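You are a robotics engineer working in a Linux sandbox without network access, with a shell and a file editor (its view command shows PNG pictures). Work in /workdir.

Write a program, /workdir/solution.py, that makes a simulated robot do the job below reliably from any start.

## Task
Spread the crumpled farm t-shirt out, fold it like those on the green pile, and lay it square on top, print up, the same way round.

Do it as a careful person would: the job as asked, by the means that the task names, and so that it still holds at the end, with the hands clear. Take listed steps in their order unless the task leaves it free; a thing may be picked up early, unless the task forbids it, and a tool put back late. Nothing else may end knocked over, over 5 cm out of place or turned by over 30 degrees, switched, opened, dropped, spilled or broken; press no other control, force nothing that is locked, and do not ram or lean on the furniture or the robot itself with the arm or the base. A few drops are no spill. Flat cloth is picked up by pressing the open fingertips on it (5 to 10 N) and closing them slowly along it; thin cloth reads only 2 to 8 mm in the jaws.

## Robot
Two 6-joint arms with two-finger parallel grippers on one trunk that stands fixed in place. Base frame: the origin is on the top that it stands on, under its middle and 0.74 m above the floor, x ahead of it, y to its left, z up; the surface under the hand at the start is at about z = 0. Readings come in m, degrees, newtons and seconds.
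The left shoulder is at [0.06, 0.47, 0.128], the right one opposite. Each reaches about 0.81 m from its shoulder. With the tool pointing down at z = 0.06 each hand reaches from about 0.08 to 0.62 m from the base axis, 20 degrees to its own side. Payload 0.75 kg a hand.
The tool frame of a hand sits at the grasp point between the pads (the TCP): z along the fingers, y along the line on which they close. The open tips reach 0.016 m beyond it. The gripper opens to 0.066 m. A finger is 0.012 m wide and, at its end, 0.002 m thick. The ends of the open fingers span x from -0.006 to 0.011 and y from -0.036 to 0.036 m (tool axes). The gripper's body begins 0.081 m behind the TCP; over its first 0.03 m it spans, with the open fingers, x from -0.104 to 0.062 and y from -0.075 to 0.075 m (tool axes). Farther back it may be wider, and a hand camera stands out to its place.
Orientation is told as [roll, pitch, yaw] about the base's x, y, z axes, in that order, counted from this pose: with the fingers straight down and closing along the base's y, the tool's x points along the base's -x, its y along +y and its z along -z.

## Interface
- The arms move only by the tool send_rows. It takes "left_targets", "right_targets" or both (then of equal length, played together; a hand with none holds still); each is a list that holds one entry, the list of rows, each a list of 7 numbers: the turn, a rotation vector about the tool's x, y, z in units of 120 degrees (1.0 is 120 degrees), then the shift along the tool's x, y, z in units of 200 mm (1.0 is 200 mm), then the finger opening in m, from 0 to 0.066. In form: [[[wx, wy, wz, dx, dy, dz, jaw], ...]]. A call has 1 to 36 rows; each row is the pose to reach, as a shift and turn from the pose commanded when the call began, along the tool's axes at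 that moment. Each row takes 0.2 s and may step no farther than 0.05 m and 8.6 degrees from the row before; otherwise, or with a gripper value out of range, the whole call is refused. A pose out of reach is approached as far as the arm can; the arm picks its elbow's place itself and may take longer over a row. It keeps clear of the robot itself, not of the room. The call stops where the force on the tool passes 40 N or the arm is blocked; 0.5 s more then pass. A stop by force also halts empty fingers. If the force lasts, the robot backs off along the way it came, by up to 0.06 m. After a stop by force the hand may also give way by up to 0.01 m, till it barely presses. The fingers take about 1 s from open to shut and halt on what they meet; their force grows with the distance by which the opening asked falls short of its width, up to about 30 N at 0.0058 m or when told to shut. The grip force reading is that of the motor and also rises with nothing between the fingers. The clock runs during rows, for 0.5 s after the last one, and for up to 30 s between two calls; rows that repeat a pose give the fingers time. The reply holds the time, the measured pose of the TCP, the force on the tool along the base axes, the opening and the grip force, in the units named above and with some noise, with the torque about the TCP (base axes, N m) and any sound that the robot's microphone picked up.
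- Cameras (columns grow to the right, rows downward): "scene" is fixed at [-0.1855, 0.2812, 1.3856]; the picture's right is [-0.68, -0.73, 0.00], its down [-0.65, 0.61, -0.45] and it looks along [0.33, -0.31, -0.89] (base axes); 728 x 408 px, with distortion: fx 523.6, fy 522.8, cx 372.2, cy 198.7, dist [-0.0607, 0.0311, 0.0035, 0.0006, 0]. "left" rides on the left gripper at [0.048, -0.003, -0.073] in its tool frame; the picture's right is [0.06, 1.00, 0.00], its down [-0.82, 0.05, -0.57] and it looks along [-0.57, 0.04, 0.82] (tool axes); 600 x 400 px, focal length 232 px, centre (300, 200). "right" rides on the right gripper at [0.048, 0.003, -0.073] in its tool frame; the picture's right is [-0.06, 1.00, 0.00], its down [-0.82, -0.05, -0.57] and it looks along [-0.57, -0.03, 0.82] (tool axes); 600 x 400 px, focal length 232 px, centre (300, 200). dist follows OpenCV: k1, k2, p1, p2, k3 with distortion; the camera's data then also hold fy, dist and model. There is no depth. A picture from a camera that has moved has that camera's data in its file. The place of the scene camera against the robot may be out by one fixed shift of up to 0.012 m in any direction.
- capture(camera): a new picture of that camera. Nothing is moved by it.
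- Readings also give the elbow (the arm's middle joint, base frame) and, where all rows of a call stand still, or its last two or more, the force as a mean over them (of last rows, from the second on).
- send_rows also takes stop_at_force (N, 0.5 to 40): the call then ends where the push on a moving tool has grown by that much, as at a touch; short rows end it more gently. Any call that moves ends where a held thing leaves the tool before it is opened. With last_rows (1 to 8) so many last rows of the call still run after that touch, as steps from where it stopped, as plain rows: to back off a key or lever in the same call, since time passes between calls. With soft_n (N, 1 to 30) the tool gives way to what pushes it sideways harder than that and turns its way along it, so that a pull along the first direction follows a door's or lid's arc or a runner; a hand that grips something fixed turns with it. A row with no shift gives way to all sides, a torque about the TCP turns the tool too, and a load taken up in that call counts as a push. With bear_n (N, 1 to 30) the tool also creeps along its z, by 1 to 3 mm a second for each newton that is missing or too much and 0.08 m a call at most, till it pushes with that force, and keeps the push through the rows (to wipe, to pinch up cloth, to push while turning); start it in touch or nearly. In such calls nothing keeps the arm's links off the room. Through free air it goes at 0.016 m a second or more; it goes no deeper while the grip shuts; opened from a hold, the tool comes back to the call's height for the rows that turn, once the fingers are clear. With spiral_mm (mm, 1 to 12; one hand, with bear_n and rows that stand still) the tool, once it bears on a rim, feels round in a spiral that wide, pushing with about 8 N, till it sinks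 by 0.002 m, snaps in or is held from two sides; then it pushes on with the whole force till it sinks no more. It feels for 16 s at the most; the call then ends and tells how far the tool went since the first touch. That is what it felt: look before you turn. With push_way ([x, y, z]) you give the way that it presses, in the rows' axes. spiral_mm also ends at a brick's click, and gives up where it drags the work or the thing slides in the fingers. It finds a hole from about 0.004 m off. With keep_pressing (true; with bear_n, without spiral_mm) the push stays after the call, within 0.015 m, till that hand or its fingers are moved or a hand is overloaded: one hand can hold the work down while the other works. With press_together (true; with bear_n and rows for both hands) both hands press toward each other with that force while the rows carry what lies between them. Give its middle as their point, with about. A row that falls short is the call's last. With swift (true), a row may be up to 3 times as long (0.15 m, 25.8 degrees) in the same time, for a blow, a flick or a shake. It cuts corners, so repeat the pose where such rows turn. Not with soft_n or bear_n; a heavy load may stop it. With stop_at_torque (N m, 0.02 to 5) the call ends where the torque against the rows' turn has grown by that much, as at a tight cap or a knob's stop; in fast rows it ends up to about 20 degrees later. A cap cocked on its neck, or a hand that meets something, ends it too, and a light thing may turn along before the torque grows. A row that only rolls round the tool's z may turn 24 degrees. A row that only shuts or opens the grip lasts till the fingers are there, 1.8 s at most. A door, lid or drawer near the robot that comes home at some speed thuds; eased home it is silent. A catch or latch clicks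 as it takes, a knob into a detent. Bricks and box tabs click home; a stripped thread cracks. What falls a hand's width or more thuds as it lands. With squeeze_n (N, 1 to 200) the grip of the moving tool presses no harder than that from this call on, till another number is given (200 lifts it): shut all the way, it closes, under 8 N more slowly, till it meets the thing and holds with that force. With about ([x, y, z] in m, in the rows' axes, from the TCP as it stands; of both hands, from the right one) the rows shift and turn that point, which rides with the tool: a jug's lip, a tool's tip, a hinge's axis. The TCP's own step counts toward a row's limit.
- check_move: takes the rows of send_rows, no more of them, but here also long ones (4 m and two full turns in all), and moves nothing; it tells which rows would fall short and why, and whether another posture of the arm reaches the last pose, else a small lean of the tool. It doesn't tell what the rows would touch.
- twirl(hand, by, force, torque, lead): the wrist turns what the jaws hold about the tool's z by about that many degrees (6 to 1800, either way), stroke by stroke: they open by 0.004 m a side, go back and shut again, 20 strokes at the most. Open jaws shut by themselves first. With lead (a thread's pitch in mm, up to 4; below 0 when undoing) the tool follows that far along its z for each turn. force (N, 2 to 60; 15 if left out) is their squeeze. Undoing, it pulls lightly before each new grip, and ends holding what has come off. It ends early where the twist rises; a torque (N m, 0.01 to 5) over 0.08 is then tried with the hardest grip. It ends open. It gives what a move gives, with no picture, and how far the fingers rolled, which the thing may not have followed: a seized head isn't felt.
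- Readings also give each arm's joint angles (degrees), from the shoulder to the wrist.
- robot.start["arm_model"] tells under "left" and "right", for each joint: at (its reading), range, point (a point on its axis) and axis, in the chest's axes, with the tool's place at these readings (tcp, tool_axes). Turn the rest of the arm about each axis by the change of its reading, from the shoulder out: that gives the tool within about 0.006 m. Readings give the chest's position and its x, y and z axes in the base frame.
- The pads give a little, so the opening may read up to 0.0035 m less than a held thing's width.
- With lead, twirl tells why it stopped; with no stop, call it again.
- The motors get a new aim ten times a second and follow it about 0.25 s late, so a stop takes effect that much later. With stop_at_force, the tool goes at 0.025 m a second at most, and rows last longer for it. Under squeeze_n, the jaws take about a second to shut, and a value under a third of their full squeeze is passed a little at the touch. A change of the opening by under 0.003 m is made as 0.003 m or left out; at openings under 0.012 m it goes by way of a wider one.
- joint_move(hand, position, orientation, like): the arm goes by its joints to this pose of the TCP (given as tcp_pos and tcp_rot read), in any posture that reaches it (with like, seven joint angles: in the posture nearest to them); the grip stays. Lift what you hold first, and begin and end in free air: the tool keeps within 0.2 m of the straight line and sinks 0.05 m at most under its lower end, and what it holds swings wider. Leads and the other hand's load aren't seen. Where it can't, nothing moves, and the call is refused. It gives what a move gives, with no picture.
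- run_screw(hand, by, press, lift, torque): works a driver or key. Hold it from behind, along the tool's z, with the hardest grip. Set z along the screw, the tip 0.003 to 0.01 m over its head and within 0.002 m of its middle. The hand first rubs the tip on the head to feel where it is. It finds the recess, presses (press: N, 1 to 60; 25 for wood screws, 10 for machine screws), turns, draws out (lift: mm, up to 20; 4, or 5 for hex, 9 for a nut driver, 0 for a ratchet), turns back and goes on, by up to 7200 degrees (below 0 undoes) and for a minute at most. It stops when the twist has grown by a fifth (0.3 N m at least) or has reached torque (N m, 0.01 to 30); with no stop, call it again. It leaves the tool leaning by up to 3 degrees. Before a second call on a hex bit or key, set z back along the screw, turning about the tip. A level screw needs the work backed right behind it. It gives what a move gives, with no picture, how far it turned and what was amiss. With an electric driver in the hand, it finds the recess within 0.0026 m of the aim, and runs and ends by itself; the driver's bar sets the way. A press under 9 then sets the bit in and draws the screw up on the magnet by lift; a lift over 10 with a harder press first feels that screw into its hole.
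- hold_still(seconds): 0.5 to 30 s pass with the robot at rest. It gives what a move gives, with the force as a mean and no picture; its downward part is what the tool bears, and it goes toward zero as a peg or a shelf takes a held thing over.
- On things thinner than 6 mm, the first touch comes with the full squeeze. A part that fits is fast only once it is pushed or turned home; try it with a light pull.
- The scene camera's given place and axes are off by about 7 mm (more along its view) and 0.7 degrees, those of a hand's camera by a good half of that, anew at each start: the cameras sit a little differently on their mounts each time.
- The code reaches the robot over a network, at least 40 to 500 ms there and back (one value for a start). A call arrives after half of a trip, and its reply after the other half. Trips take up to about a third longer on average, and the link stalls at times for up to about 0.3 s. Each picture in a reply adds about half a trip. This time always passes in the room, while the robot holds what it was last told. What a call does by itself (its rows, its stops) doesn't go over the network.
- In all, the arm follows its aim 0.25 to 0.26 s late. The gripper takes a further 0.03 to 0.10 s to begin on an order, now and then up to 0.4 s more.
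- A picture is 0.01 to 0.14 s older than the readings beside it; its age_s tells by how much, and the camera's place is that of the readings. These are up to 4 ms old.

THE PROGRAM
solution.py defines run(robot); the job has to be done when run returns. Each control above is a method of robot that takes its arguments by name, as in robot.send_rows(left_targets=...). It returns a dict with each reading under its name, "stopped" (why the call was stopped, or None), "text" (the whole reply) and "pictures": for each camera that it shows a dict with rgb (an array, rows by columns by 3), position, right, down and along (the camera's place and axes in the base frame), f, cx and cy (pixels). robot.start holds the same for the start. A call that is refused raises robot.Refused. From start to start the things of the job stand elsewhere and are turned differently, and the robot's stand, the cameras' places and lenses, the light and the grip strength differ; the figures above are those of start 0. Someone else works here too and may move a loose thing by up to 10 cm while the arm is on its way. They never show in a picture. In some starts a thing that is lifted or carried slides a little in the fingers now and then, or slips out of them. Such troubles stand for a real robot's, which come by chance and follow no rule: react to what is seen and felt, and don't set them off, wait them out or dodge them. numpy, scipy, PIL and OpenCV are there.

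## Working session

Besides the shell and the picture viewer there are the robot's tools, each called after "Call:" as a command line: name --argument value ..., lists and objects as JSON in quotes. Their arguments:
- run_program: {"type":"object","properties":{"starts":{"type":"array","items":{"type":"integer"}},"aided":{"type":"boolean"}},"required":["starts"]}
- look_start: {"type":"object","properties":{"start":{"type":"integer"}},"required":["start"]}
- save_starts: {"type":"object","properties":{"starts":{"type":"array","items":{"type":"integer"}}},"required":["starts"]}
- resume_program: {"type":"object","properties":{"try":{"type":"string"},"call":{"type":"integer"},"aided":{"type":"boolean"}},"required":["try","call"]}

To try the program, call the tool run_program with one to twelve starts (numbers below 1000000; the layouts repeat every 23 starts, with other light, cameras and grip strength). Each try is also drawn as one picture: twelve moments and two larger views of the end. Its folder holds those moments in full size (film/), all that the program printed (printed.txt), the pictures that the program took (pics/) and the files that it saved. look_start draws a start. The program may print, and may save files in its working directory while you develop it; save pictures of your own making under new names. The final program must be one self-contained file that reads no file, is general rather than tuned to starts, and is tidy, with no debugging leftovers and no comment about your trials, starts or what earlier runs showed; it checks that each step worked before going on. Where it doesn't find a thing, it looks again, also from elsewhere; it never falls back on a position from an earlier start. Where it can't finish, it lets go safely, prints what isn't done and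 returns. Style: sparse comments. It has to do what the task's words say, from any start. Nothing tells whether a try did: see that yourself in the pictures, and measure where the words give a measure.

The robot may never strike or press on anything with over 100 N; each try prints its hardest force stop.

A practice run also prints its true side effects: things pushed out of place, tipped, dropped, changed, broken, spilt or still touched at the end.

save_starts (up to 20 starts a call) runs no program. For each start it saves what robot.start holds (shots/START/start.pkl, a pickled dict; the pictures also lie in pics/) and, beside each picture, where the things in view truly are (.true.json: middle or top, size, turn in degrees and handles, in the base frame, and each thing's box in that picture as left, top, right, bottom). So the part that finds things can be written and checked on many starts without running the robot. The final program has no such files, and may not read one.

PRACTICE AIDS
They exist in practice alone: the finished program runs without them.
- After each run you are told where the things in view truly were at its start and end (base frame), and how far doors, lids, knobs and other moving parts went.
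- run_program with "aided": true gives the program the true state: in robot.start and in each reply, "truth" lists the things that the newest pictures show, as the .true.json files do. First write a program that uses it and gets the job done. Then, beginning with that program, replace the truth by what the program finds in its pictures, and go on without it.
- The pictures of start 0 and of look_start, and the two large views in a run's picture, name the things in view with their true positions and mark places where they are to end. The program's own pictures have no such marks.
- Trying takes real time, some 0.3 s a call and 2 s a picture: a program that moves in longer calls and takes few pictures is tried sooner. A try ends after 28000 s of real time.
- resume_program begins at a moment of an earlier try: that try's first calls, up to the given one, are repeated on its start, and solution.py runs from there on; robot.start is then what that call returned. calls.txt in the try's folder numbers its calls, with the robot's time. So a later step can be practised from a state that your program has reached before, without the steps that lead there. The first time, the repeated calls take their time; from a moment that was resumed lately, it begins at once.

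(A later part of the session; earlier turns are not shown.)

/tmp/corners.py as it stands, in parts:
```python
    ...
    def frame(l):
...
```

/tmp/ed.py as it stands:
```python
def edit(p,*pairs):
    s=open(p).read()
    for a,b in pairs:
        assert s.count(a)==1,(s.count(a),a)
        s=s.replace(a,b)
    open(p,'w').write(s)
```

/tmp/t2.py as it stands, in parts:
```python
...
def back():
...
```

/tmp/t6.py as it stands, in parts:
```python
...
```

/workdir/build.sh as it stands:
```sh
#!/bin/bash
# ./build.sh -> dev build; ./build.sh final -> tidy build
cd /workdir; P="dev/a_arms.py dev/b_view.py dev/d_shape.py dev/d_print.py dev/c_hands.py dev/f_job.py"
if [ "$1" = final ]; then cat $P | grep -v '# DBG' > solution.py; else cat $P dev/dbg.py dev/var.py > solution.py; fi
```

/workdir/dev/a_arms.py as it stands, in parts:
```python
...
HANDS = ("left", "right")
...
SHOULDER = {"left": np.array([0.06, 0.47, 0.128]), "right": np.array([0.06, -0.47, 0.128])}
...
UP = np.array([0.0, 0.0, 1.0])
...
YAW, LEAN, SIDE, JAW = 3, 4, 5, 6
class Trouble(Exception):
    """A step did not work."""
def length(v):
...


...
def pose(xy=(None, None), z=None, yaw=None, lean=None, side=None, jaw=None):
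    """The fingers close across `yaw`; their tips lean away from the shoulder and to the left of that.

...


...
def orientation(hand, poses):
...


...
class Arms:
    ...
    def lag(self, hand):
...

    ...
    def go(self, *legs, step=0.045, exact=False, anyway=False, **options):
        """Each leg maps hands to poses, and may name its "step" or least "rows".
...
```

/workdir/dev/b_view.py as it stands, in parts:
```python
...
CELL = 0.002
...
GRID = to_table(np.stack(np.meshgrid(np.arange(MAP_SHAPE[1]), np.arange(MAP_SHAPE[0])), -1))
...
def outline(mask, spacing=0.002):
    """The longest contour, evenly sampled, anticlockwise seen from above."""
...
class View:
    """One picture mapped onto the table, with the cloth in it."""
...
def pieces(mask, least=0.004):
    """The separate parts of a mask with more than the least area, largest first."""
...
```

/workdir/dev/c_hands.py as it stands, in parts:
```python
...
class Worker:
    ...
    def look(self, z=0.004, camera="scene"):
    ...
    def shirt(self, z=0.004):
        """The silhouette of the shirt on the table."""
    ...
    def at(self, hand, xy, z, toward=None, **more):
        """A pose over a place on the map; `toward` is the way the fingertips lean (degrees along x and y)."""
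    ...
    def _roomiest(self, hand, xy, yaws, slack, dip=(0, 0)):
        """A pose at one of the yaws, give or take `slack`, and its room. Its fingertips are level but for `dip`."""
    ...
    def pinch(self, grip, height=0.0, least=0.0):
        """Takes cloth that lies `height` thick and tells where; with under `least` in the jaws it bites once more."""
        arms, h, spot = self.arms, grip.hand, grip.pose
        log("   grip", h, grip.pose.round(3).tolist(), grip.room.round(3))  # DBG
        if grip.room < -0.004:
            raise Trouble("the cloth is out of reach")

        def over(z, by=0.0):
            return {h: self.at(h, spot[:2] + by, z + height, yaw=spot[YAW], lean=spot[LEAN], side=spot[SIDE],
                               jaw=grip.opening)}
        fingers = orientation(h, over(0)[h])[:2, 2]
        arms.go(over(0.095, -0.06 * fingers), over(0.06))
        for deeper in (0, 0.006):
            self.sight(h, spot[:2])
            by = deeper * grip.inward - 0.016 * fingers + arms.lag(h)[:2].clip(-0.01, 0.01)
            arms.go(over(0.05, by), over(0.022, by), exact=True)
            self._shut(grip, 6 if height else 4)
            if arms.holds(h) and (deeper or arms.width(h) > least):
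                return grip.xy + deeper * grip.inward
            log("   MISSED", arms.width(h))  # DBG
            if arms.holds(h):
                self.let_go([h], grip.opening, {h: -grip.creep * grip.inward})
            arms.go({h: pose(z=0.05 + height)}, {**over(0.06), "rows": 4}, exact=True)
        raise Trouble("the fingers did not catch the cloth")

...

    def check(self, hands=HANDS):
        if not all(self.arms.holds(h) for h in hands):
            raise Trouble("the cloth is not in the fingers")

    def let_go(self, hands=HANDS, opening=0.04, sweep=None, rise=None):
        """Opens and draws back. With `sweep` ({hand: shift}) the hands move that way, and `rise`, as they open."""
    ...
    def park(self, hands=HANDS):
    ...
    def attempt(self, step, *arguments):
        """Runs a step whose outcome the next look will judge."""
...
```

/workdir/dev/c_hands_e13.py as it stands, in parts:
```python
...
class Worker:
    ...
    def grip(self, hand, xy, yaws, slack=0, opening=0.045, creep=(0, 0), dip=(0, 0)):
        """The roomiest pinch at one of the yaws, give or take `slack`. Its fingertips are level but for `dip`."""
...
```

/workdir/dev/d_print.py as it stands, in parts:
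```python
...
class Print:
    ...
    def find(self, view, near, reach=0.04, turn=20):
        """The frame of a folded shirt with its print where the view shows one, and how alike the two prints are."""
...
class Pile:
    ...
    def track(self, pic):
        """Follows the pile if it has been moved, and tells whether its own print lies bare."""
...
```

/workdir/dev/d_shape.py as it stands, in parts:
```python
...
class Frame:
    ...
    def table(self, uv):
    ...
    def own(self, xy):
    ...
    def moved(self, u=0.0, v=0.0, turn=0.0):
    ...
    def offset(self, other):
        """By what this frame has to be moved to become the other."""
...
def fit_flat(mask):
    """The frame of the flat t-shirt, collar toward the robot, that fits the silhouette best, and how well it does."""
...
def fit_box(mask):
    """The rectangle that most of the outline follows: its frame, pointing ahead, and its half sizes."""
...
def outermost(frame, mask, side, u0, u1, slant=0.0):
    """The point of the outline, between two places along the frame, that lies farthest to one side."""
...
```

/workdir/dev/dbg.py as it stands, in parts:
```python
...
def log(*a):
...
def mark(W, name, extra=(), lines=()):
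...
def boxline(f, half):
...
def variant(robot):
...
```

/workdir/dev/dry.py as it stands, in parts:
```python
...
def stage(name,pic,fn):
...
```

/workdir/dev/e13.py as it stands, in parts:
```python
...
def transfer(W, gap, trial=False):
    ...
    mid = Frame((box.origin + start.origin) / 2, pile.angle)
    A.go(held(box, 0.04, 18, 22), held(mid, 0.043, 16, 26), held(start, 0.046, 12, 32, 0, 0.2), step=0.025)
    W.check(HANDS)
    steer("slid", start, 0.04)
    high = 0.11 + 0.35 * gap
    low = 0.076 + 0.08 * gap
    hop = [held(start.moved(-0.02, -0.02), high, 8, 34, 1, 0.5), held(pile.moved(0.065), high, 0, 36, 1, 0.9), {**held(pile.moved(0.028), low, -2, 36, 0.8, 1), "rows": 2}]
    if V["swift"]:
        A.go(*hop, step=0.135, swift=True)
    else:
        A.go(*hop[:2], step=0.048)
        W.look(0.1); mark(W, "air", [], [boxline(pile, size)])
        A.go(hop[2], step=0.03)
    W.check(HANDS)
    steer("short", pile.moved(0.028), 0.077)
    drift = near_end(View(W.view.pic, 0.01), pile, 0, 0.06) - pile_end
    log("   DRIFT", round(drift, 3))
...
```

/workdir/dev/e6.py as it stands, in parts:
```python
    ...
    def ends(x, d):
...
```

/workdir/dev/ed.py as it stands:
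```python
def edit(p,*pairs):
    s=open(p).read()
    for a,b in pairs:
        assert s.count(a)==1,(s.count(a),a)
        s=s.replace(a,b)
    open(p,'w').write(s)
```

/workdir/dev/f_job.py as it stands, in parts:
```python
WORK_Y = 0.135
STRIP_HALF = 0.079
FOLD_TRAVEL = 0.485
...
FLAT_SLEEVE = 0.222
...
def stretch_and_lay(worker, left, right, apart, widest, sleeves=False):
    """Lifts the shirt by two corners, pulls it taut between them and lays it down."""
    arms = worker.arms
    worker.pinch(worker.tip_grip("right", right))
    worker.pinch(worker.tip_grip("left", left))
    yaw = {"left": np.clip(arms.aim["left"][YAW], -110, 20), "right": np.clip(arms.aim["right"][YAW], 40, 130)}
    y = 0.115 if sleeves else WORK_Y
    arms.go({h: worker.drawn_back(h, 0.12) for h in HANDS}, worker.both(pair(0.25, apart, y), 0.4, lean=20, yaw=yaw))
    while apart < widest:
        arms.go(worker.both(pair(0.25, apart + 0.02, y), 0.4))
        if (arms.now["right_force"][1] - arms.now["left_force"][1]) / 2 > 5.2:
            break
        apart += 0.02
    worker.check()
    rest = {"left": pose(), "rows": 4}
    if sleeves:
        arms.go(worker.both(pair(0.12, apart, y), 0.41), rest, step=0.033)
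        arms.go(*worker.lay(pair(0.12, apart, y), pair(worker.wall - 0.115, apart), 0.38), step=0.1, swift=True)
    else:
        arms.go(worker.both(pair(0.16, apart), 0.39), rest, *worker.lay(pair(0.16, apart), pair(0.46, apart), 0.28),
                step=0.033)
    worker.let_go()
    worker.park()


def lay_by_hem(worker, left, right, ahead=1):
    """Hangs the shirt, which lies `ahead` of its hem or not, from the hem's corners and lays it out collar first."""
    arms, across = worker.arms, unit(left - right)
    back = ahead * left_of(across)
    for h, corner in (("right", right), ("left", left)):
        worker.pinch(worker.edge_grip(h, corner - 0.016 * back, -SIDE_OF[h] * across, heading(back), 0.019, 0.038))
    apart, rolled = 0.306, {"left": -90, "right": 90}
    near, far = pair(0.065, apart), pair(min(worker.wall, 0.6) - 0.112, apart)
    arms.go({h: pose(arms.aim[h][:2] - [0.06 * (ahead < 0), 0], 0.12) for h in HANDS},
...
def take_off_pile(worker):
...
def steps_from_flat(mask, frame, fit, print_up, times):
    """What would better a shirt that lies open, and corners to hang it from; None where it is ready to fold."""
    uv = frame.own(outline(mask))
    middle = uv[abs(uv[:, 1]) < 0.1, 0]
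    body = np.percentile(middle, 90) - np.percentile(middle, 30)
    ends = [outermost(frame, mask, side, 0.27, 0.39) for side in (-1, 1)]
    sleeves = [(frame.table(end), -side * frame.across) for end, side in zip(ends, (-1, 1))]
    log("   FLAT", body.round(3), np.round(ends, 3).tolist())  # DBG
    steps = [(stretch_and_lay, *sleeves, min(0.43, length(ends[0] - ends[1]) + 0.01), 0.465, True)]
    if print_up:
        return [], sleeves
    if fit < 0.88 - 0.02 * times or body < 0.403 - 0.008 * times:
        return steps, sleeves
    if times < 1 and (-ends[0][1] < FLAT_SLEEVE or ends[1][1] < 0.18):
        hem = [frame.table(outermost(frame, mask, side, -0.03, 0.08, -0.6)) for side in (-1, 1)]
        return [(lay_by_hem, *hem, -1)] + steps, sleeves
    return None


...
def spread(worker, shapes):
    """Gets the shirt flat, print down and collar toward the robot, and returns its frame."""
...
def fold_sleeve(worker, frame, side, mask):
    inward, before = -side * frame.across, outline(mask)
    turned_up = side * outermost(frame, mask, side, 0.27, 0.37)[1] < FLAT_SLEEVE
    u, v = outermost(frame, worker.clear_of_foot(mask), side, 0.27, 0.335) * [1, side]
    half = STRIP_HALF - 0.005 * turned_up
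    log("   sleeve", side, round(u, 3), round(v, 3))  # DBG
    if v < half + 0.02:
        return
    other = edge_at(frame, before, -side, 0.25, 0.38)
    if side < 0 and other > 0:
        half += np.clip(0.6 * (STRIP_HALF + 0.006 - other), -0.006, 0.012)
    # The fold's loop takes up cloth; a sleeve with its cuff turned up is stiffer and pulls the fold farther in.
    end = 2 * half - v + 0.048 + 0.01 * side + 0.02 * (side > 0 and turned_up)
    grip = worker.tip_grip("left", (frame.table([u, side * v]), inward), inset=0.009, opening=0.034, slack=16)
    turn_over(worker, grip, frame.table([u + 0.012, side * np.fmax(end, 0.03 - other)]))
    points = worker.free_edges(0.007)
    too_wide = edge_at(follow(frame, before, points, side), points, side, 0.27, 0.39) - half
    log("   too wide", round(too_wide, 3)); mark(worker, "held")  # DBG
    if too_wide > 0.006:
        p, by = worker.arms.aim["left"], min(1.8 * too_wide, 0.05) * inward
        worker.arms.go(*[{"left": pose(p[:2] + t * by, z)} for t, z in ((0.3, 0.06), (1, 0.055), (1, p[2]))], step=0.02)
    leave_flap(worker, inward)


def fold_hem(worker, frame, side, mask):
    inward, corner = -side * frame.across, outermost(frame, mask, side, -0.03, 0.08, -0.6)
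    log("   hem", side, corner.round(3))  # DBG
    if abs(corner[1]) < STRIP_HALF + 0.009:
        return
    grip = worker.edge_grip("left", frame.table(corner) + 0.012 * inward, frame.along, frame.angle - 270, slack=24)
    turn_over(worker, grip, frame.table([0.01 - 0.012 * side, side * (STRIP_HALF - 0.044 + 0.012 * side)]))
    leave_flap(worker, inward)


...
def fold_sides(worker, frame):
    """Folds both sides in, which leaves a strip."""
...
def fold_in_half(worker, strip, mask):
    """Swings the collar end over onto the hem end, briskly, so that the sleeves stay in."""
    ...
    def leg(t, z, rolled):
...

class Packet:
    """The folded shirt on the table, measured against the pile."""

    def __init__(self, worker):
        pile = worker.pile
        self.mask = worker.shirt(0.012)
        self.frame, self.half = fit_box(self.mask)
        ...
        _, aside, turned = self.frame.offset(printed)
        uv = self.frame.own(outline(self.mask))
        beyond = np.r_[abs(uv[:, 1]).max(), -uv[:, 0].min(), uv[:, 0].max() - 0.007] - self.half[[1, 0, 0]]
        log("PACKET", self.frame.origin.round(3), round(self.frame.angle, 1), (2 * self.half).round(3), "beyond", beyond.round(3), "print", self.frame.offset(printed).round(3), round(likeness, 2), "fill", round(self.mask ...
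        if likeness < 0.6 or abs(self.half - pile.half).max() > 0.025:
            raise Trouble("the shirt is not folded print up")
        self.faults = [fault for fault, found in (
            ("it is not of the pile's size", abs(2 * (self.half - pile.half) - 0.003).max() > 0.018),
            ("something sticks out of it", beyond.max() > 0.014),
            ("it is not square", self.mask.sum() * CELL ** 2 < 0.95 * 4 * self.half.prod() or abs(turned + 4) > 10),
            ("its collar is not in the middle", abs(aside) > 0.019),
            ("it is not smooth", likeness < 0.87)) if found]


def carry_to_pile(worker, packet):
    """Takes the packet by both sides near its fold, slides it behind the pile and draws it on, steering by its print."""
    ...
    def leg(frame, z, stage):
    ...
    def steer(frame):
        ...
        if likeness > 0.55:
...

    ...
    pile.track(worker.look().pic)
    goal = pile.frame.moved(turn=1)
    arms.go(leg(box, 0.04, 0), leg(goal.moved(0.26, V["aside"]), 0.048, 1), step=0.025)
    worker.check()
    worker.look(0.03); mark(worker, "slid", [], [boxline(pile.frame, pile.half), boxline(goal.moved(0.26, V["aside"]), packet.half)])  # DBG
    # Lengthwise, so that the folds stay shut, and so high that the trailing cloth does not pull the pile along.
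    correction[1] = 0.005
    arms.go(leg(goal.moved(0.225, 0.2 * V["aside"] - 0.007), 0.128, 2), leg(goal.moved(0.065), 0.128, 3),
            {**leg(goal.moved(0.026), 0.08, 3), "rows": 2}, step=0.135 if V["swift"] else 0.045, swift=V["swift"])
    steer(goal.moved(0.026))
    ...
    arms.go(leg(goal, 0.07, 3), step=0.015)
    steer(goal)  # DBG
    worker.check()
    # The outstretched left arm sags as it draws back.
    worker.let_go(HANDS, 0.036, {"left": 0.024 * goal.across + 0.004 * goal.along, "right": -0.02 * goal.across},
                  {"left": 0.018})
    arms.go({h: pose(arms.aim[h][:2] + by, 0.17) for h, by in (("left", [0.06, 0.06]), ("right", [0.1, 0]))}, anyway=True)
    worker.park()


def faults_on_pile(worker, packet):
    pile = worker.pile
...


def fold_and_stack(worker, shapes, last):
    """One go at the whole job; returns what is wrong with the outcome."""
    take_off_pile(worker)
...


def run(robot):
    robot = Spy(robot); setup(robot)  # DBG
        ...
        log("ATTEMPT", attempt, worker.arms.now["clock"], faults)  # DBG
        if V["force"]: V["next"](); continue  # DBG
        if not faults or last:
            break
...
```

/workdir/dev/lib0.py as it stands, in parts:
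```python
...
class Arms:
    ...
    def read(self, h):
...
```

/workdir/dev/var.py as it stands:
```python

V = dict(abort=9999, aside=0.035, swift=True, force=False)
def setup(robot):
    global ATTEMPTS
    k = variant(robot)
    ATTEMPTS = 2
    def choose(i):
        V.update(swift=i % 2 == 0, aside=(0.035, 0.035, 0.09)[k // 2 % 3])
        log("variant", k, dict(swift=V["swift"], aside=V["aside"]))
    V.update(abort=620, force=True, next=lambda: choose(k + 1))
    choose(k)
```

```bash
cd /workdir; cp dev/f_job.py dev/old/f_job_021.py; cp dev/c_hands.py dev/old/c_hands_021.py; python - <<'E'
import sys; sys.path.insert(0,'dev')
from ed import edit
edit('dev/c_hands.py',
('''            by = deeper * grip.inward - 0.016 * fingers + arms.lag(h)[:2].clip(-0.01, 0.01)
            arms.go(over(0.05, by), over(0.022, by), exact=True)
''','''            by = deeper * grip.inward - 0.016 * fingers + arms.lag(h)[:2].clip(-0.01, 0.01)
            sag = np.clip(arms.lag(h)[2] - 0.008, 0, 0.012)
            arms.go(over(0.05 + sag, by), over(0.022 + sag, by), exact=True)
'''),
('''    def check(self, hands=HANDS):''','''    def press(self, hand, xy, yaw, height, opening):
        """Presses the cloth down with the open fingertips."""
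        arms, (spot, room) = self.arms, self._roomiest(hand, np.asarray(xy), [yaw, yaw + 180], 8)
        if room < -0.004:
            raise Trouble("the cloth is out of reach")
        fingers = orientation(hand, self.at(hand, xy, 0, yaw=spot[YAW], lean=spot[LEAN], side=spot[SIDE]))[:, 2]
        above, on = ({hand: self.at(hand, xy - 0.016 * fingers[:2], height + z, yaw=spot[YAW], lean=spot[LEAN],
                                    side=spot[SIDE], jaw=opening)} for z in (0.085, 0.04))
        arms.go(above)
        arms.go(on, step=0.025, exact=True)
        arms.go({hand: pose(), "rows": 12}, exact=True, bear_n=8,
                push_way=(orientation(hand, arms.aim[hand]).T @ -UP).tolist())
        arms.go(above, exact=True)

    def check(self, hands=HANDS):'''))
edit('dev/f_job.py',
('STRIP_HALF = 0.079','STRIP_HALF = 0.077'),
('''    if fit < 0.88 - 0.02 * times or body < 0.403 - 0.008 * times:
        return steps, sleeves
    if times < 1 and (-ends[0][1] < FLAT_SLEEVE or ends[1][1] < 0.18):
        hem = [frame.table(outermost(frame, mask, side, -0.03, 0.08, -0.6)) for side in (-1, 1)]
        return [(lay_by_hem, *hem, -1)] + steps, sleeves
    return None
''','''    if fit > 0.88 - 0.02 * times and body > 0.403 - 0.008 * times:
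        return None
    hem = [frame.table(outermost(frame, mask, side, -0.03, 0.08, -0.6)) for side in (-1, 1)]
    if times % 2 == 0 and fit > 0.85 and length(hem[0] - hem[1]) > 0.29:
        steps.insert(0, (lay_by_hem, *hem, -1))
    return steps, sleeves
'''),
('''    half = STRIP_HALF - 0.005 * turned_up
''','''    # The first flap rolls back a little when its hem corner follows.
    half = STRIP_HALF - 0.005 * turned_up - 0.005 * (side > 0)
'''),
('''    # The fold's loop takes up cloth; a sleeve with its cuff turned up is stiffer and pulls the fold farther in.
    end = 2 * half - v + 0.048 + 0.01 * side + 0.02 * (side > 0 and turned_up)
''','''    # The fold's loop takes up cloth.
    end = 2 * half - v + 0.048 + 0.01 * side
'''),
('side * (STRIP_HALF - 0.044 + 0.012 * side)','side * (STRIP_HALF - 0.048 + 0.006 * side)'),
('''class Packet:
    """The folded shirt on the table, measured against the pile."""

    def __init__(self, worker):
''','''def found(leeway, *checks):
    """The faults among (fault, measure, what is aimed at, what can still pass)."""
    return [fault for fault, measure, aim, limit in checks if measure > aim + leeway * (limit - aim)]


def sticking_out(mask, box, half):
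    """How far the outline passes its rectangle, the collar's points apart."""
    uv = box.own(outline(mask))
    return (np.r_[abs(uv[:, 1]).max(), -uv[:, 0].min(), uv[:, 0].max() - 0.005] - half[[1, 0, 0]]).max()


class Packet:
    """The folded shirt on the table, measured against the pile."""

    def __init__(self, worker, leeway):
'''),
('''        uv = self.frame.own(outline(self.mask))
        beyond = np.r_[abs(uv[:, 1]).max(), -uv[:, 0].min(), uv[:, 0].max() - 0.007] - self.half[[1, 0, 0]]
''','''        beyond = sticking_out(self.mask, self.frame, self.half)
'''),
('''        self.faults = [fault for fault, found in (
            ("it is not of the pile's size", abs(2 * (self.half - pile.half) - 0.003).max() > 0.018),
            ("something sticks out of it", beyond.max() > 0.014),
            ("it is not square", self.mask.sum() * CELL ** 2 < 0.95 * 4 * self.half.prod() or abs(turned + 4) > 10),
            ("its collar is not in the middle", abs(aside) > 0.019),
            ("it is not smooth", likeness < 0.87)) if found]
''','''        self.faults = found(
            leeway,
            ("it is not of the pile's size", abs(2 * (self.half - pile.half) - [0.005, 0.001]).max(), 0.017, 0.021),
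            ("something sticks out of it", beyond, 0.014, 0.016),
            ("it is not a rectangle", 1 - self.mask.sum() * CELL ** 2 / (4 * self.half.prod()), 0.05, 0.07),
            ("it is folded askew", abs(turned + 4), 10, 14),
            ("its collar is not in the middle", abs(aside), 0.019, 0.023),
            ("it is not smooth", 1 - likeness, 0.18, 0.23))
'''),
('''    goal = pile.frame.moved(turn=1)
    arms.go(leg(box, 0.04, 0), leg(goal.moved(0.26, V["aside"]), 0.048, 1), step=0.025)
    worker.check()
    worker.look(0.03); mark(worker, "slid", [], [boxline(pile.frame, pile.half), boxline(goal.moved(0.26, V["aside"]), packet.half)])  # DBG
''','''    goal = pile.frame.moved(0.001, 0.003, 1)
    arms.go(leg(box, 0.04, 0), leg(goal.moved(0.26, 0.04), 0.048, 1), step=0.025)
    worker.check()
'''),
('''leg(goal.moved(0.225, 0.2 * V["aside"] - 0.007), 0.128, 2)''','''leg(goal.moved(0.225), 0.128, 2)'''),
('''step=0.135 if V["swift"] else 0.045, swift=V["swift"])''','''step=0.135, swift=True)'''),
('''    steer(goal)  # DBG
    worker.check()
    # The outstretched left arm sags as it draws back.
    worker.let_go(HANDS, 0.036, {"left": 0.024 * goal.across + 0.004 * goal.along, "right": -0.02 * goal.across},
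                  {"left": 0.018})
    arms.go({h: pose(arms.aim[h][:2] + by, 0.17) for h, by in (("left", [0.06, 0.06]), ("right", [0.1, 0]))}, anyway=True)
    worker.park()
''','''    worker.check()
    worker.attempt(leave_on_pile, goal)


def leave_on_pile(worker, frame):
    arms = worker.arms
    room = length(arms.aim["right"][:2] - SHOULDER["right"][:2]) - 0.138
    # The outstretched left arm sags as it draws back.
    worker.let_go(HANDS, 0.036, {"left": 0.024 * frame.across + 0.004 * frame.along,
                                 "right": -np.clip(room, 0.005, 0.02) * frame.across}, {"left": 0.018})
    away = {"left": [0.06, 0.06], "right": [0.1, 0]}
    arms.go({h: pose(arms.aim[h][:2] + away[h], 0.17) for h in HANDS}, anyway=True)
    worker.park()


def press_fold(worker, frame, half, height):
    for v in (-0.036, 0.036) if height < 0.02 else (-0.05, 0, 0.05):
        worker.press("left", frame.table([0.022 - half[0], v]), frame.angle + 90 * (height > 0.02), height, 0.05 if height < 0.02 else 0.026)
    worker.park(["left"])
'''),
)
s=open('dev/f_job.py').read()
a=s.index('def faults_on_pile'); b=s.index('def run(robot)')
s=s[:a]+'''def faults_on_pile(worker, leeway):
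    pile, view = worker.pile, worker.look(0.058)
    printed, likeness = pile.print.find(View(view.pic, 0.07), pile.frame, 0.04, 16)
    ahead, aside, turned = pile.frame.offset(printed)
    mask = np.any(pieces(view.cloth), axis=0)
    box, half = fit_box(mask)
    uv = pile.frame.own(GRID[mask])
    edges = np.r_[uv.max(0), -uv.min(0)] - np.tile(pile.half, 2)
    mark(worker, "done", [], [boxline(pile.frame, pile.half), boxline(box, half)])  # DBG
    log("DONE", round(float(likeness), 2), pile.frame.offset(printed).round(3), "box", pile.frame.offset(box).round(3), (2 * half).round(3), "out", sticking_out(mask, box, half).round(3), "far left near right", edges.round(3))  # DBG
    return found(
        leeway,
        ("it does not lie on the pile", pile.track(view.pic), 0, 0),
        ("its edges are not over the pile's", (edges - [0.007, 0, 0, 0]).max(), 0.022, 0.027),
        ("it is not in the middle of the pile", max(abs(ahead - 0.003), abs(aside + 0.003)), 0.016, 0.022),
        ("it is not square on the pile", max(abs(turned + 4), 2 * abs(box.angle - pile.frame.angle)), 8.5, 12),
        ("it is wider than the pile", 2 * (half[1] - pile.half[1]), 0.025, 0.032),
        ("something sticks out of it", sticking_out(mask, box, half), 0.012, 0.015),
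        ("it is not smooth on the pile", 1 - likeness, 0.1, 0.13))


def fold_and_stack(worker, shapes, leeway, last):
    """One go at the whole job; returns what is wrong with the outcome."""
    take_off_pile(worker)
    fold_in_half(worker, *fold_sides(worker, spread(worker, shapes)))
    packet = Packet(worker, leeway)
    log("FAULTS", packet.faults)  # DBG
    if V["table"]: worker.attempt(press_fold, packet.frame, packet.half, 0.0); packet = Packet(worker, leeway)  # DBG
    if V["force"]: packet.faults = []  # DBG
    if packet.faults and not last:
        return packet.faults
    carry_to_pile(worker, packet)
    if V["force"]: log("FAULTS", faults_on_pile(worker, leeway)); worker.attempt(press_fold, worker.pile.frame, worker.pile.half, 0.042)  # DBG
    return packet.faults + faults_on_pile(worker, leeway)


'''+s[b:]
s=s.replace('fold_and_stack(worker, shapes, last)\n        except S','fold_and_stack(worker, shapes, min(1, (attempt - 1) / 4), last)\n        except S')
s=s.replace('''        if V["force"]: V["next"](); continue  # DBG\n''','')
open('dev/f_job.py','w').write(s)
open('dev/var.py','w').write('''
V = dict(abort=9999, table=False, force=False)
def setup(robot):
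    global ATTEMPTS
    k = variant(robot)
    ATTEMPTS = 1
    V.update(abort=290, force=True, table=k % 2 == 0)
    log("variant", k, dict(table=V["table"]))
''')
E
python setvar.py 1 7 8 11 12 14 16 18 19 20 21 22; ./build.sh
cat > /tmp/t4.py <<'E'
import sys; sys.path.insert(0,'/workdir/dev')
from dry import *
for run,st in (('021',9),('021',2),('021',17),('021',15)):
    P,f,W=setup(run,st)
    def tr():
        p=S.Packet(W,0); print(p.faults); S.press_fold(W,p.frame,p.half,0.0); S.carry_to_pile(W,p)
        if st!=17:
            f.cur=P[at(run,st,'DONE')]; print(S.faults_on_pile(W,0))
        print('pile press'); S.press_fold(W,W.pile.frame,W.pile.half,0.042)
    stage(f'carry {st}',P[at(run,st,'PACKET')],tr)
E
python /tmp/t4.py; grep -E 'DONE|PACKET' /tmp/t/log.txt
```

```text
== carry 9
[]
t 37.4 rows 15 tight (0.001, 'left', 9, [0.36, 0.2, 0.04, -6.15, 16.5, -25.05, 0.0])
t 47.6 rows 6 tight (0.005, 'right', 5, [0.11, -0.34, 0.08, 182.11, -4.36, 26.11, 0.0])
[]
pile press
TROUBLE the cloth is out of reach
   cpu 2.1 robot 60.0
== carry 2
[]
t 39.2 rows 15 tight (0.005, 'left', 9, [0.42, 0.16, 0.04, 7.52, 21.55, -20.87, 0.0])
[]
pile press
t 67.4 rows 1 tight (0.005, 'left', 0, [0.11, -0.27, 0.13, -89.23, 51.94, -2.45, 0.0])
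   cpu 2.3 robot 82.4
== carry 17
["it is not of the pile's size", 'it is not a rectangle']
t 37.4 rows 15 tight (-0.018, 'left', 9, [0.34, 0.22, 0.04, 3.8, 20.68, -21.73, 0.0])
pile press
   cpu 1.7 robot 82.0
== carry 15
['it is not smooth']
t 38.2 rows 15 tight (-0.012, 'left', 9, [0.38, 0.19, 0.04, 12.53, 23.66, -18.44, 0.0])
['it is not in the middle of the pile', 'it is not smooth on the pile']
pile press
t 66.6 rows 1 tight (-0.0, 'left', 0, [0.07, -0.28, 0.13, -89.74, 52.0, -0.15, 0.0])
   cpu 2.3 robot 82.2
PACKET [0.41  0.123] -6.2 [0.22  0.182] beyond 0.006 print [-0.    -0.003 -7.   ] 0.92 fill 0.99
DONE 0.91 [-0.001 -0.01  -8.   ] box [-0.002 -0.001 -1.593] [0.224 0.201] out 0.005 far left near right [0.008 0.01  0.008 0.015]
PACKET [0.485 0.111] 7.5 [0.221 0.173] beyond 0.005 print [ 0.004 -0.004 -3.   ] 0.92 fill 1.0
DONE 0.93 [ 0.011 -0.01  -4.   ] box [ 0.003 -0.     1.252] [0.232 0.19 ] out 0.004 far left near right [0.018 0.007 0.007 0.011]
PACKET [0.402 0.137] 3.8 [0.226 0.221] beyond 0.006 print [ -0.002   0.006 -11.   ] 0.88 fill 0.92
PACKET [0.45  0.134] 12.5 [0.224 0.189] beyond 0.011 print [0.012 0.001 3.   ] 0.74 fill 0.99
DONE 0.78 [ 0.02  -0.006 -7.   ] box [ 0.003 -0.001  0.098] [0.238 0.196] out 0.003 far left near right [0.02  0.009 0.009 0.011]
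```

```bash
cd /workdir; python - <<'E'
import sys; sys.path.insert(0,'dev')
from ed import edit
edit('dev/f_job.py',
('''    for v in (-0.036, 0.036) if height < 0.02 else (-0.05, 0, 0.05):
        worker.press("left", frame.table([0.022 - half[0], v]), frame.angle + 90 * (height > 0.02), height, 0.05 if height < 0.02 else 0.026)
    worker.park(["left"])
''','''    if height < 0.02:
        for v in (-0.036, 0.036):
            worker.press("left", frame.table([0.022 - half[0], v]), frame.angle, height, 0.05)
        return worker.park(["left"])
    for h, places in (("left", (0.005, 0.055)), ("right", (-0.05,))):
        for v in places:
            with suppress(Trouble):
                worker.press(h, frame.table([0.026 - half[0], v]), frame.angle + 90, height, 0.026)
                log("   pressed", h, v)
        worker.arms.go({h: pose(worker.arms.aim[h][:2] + [0.1, 0], 0.17)}, anyway=True)
        worker.park([h])
'''))
E
./build.sh; python /tmp/t4.py | grep -v 'rows 15'; grep -E 'pressed|tight' /tmp/t/log.txt; python /tmp/t6.py 2>&1 | tail -30
```

```text
== carry 9
[]
t 47.6 rows 6 tight (0.005, 'right', 5, [0.11, -0.34, 0.08, 182.11, -4.36, 26.11, 0.0])
[]
pile press
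t 86.8 rows 1 tight (-0.012, 'right', 0, [0.06, -0.29, 0.13, 91.11, -12.0, -0.22, 0.0])
   cpu 2.3 robot 89.6
== carry 2
[]
[]
pile press
t 87.8 rows 1 tight (-0.007, 'right', 0, [0.11, -0.28, 0.13, 90.77, -7.66, -2.3, 0.0])
   cpu 2.2 robot 89.8
== carry 17
["it is not of the pile's size", 'it is not a rectangle']
pile press
t 86.8 rows 1 tight (-0.005, 'right', 0, [0.06, -0.27, 0.13, 90.98, -7.99, -0.3, 0.0])
   cpu 1.9 robot 89.6
== carry 15
['it is not smooth']
['it is not in the middle of the pile', 'it is not smooth on the pile']
pile press
t 87.2 rows 1 tight (-0.005, 'right', 0, [0.08, -0.29, 0.13, 90.26, -11.95, -1.08, 0.0])
   cpu 2.2 robot 89.8
   pressed left 0.005
   pressed left 0.055
   pressed right -0.05
   pressed left 0.005
   pressed left 0.055
   pressed right -0.05
   pressed left 0.005
   pressed left 0.055
   pressed right -0.05
   pressed left 0.005
   pressed left 0.055
   pressed right -0.05
```

```bash
cd /workdir; sed -i 's/        arms.go(above, exact=True)/        arms.go(above, anyway=True)/' dev/c_hands.py; ./build.sh; python /tmp/t4.py | grep -v 'rows 15' | grep tight; cat > /tmp/t6.py <<'E'
import sys; sys.path.insert(0,'/workdir/dev')
from dry import *
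for run,st in (('021',0),('021',3),('021',17),('021',4)):
    P,f,W=setup(run,st)
    L=[l for l in open(f'/workdir/runs/{run}_start{st}/log.txt') if l.startswith('   FLAT')]
    for k in range(len(L)):
        def re():
            m=W.shirt(); fr,fit=S.fit_flat(m); pl=S.steps_from_flat(m,fr,fit,False,0); print(round(fit,2),pl and pl[0][0][0].__name__)
            if pl: pl[0][0][0](W,*pl[0][0][1:])
            else:
                for side in (1,-1): S.fold_sleeve(W,fr,side,m); S.fold_hem(W,fr,side,m)
        stage(f'flat {st} {k}',P[at(run,st,'   FLAT',k)],re)
E
python /tmp/t6.py
```

```text
t 47.6 rows 6 tight (0.005, 'right', 5, [0.11, -0.34, 0.08, 182.11, -4.36, 26.11, 0.0])
== flat 0 0
0.92 None
   cpu 1.4 robot 73.8
== flat 0 1
0.89 lay_by_hem
   cpu 1.0 robot 31.4
== flat 0 2
0.92 None
   cpu 2.2 robot 77.4
== flat 3 0
0.87 lay_by_hem
   cpu 1.1 robot 31.6
== flat 3 1
0.91 None
   cpu 1.2 robot 75.2
== flat 3 2
0.87 stretch_and_lay
   cpu 0.7 robot 31.0
== flat 17 0
0.89 None
   cpu 1.5 robot 75.2
== flat 17 1
0.89 None
   cpu 1.3 robot 74.4
== flat 4 0
0.97 None
   cpu 1.4 robot 76.2
== flat 4 1
0.94 None
   cpu 1.1 robot 75.6
```

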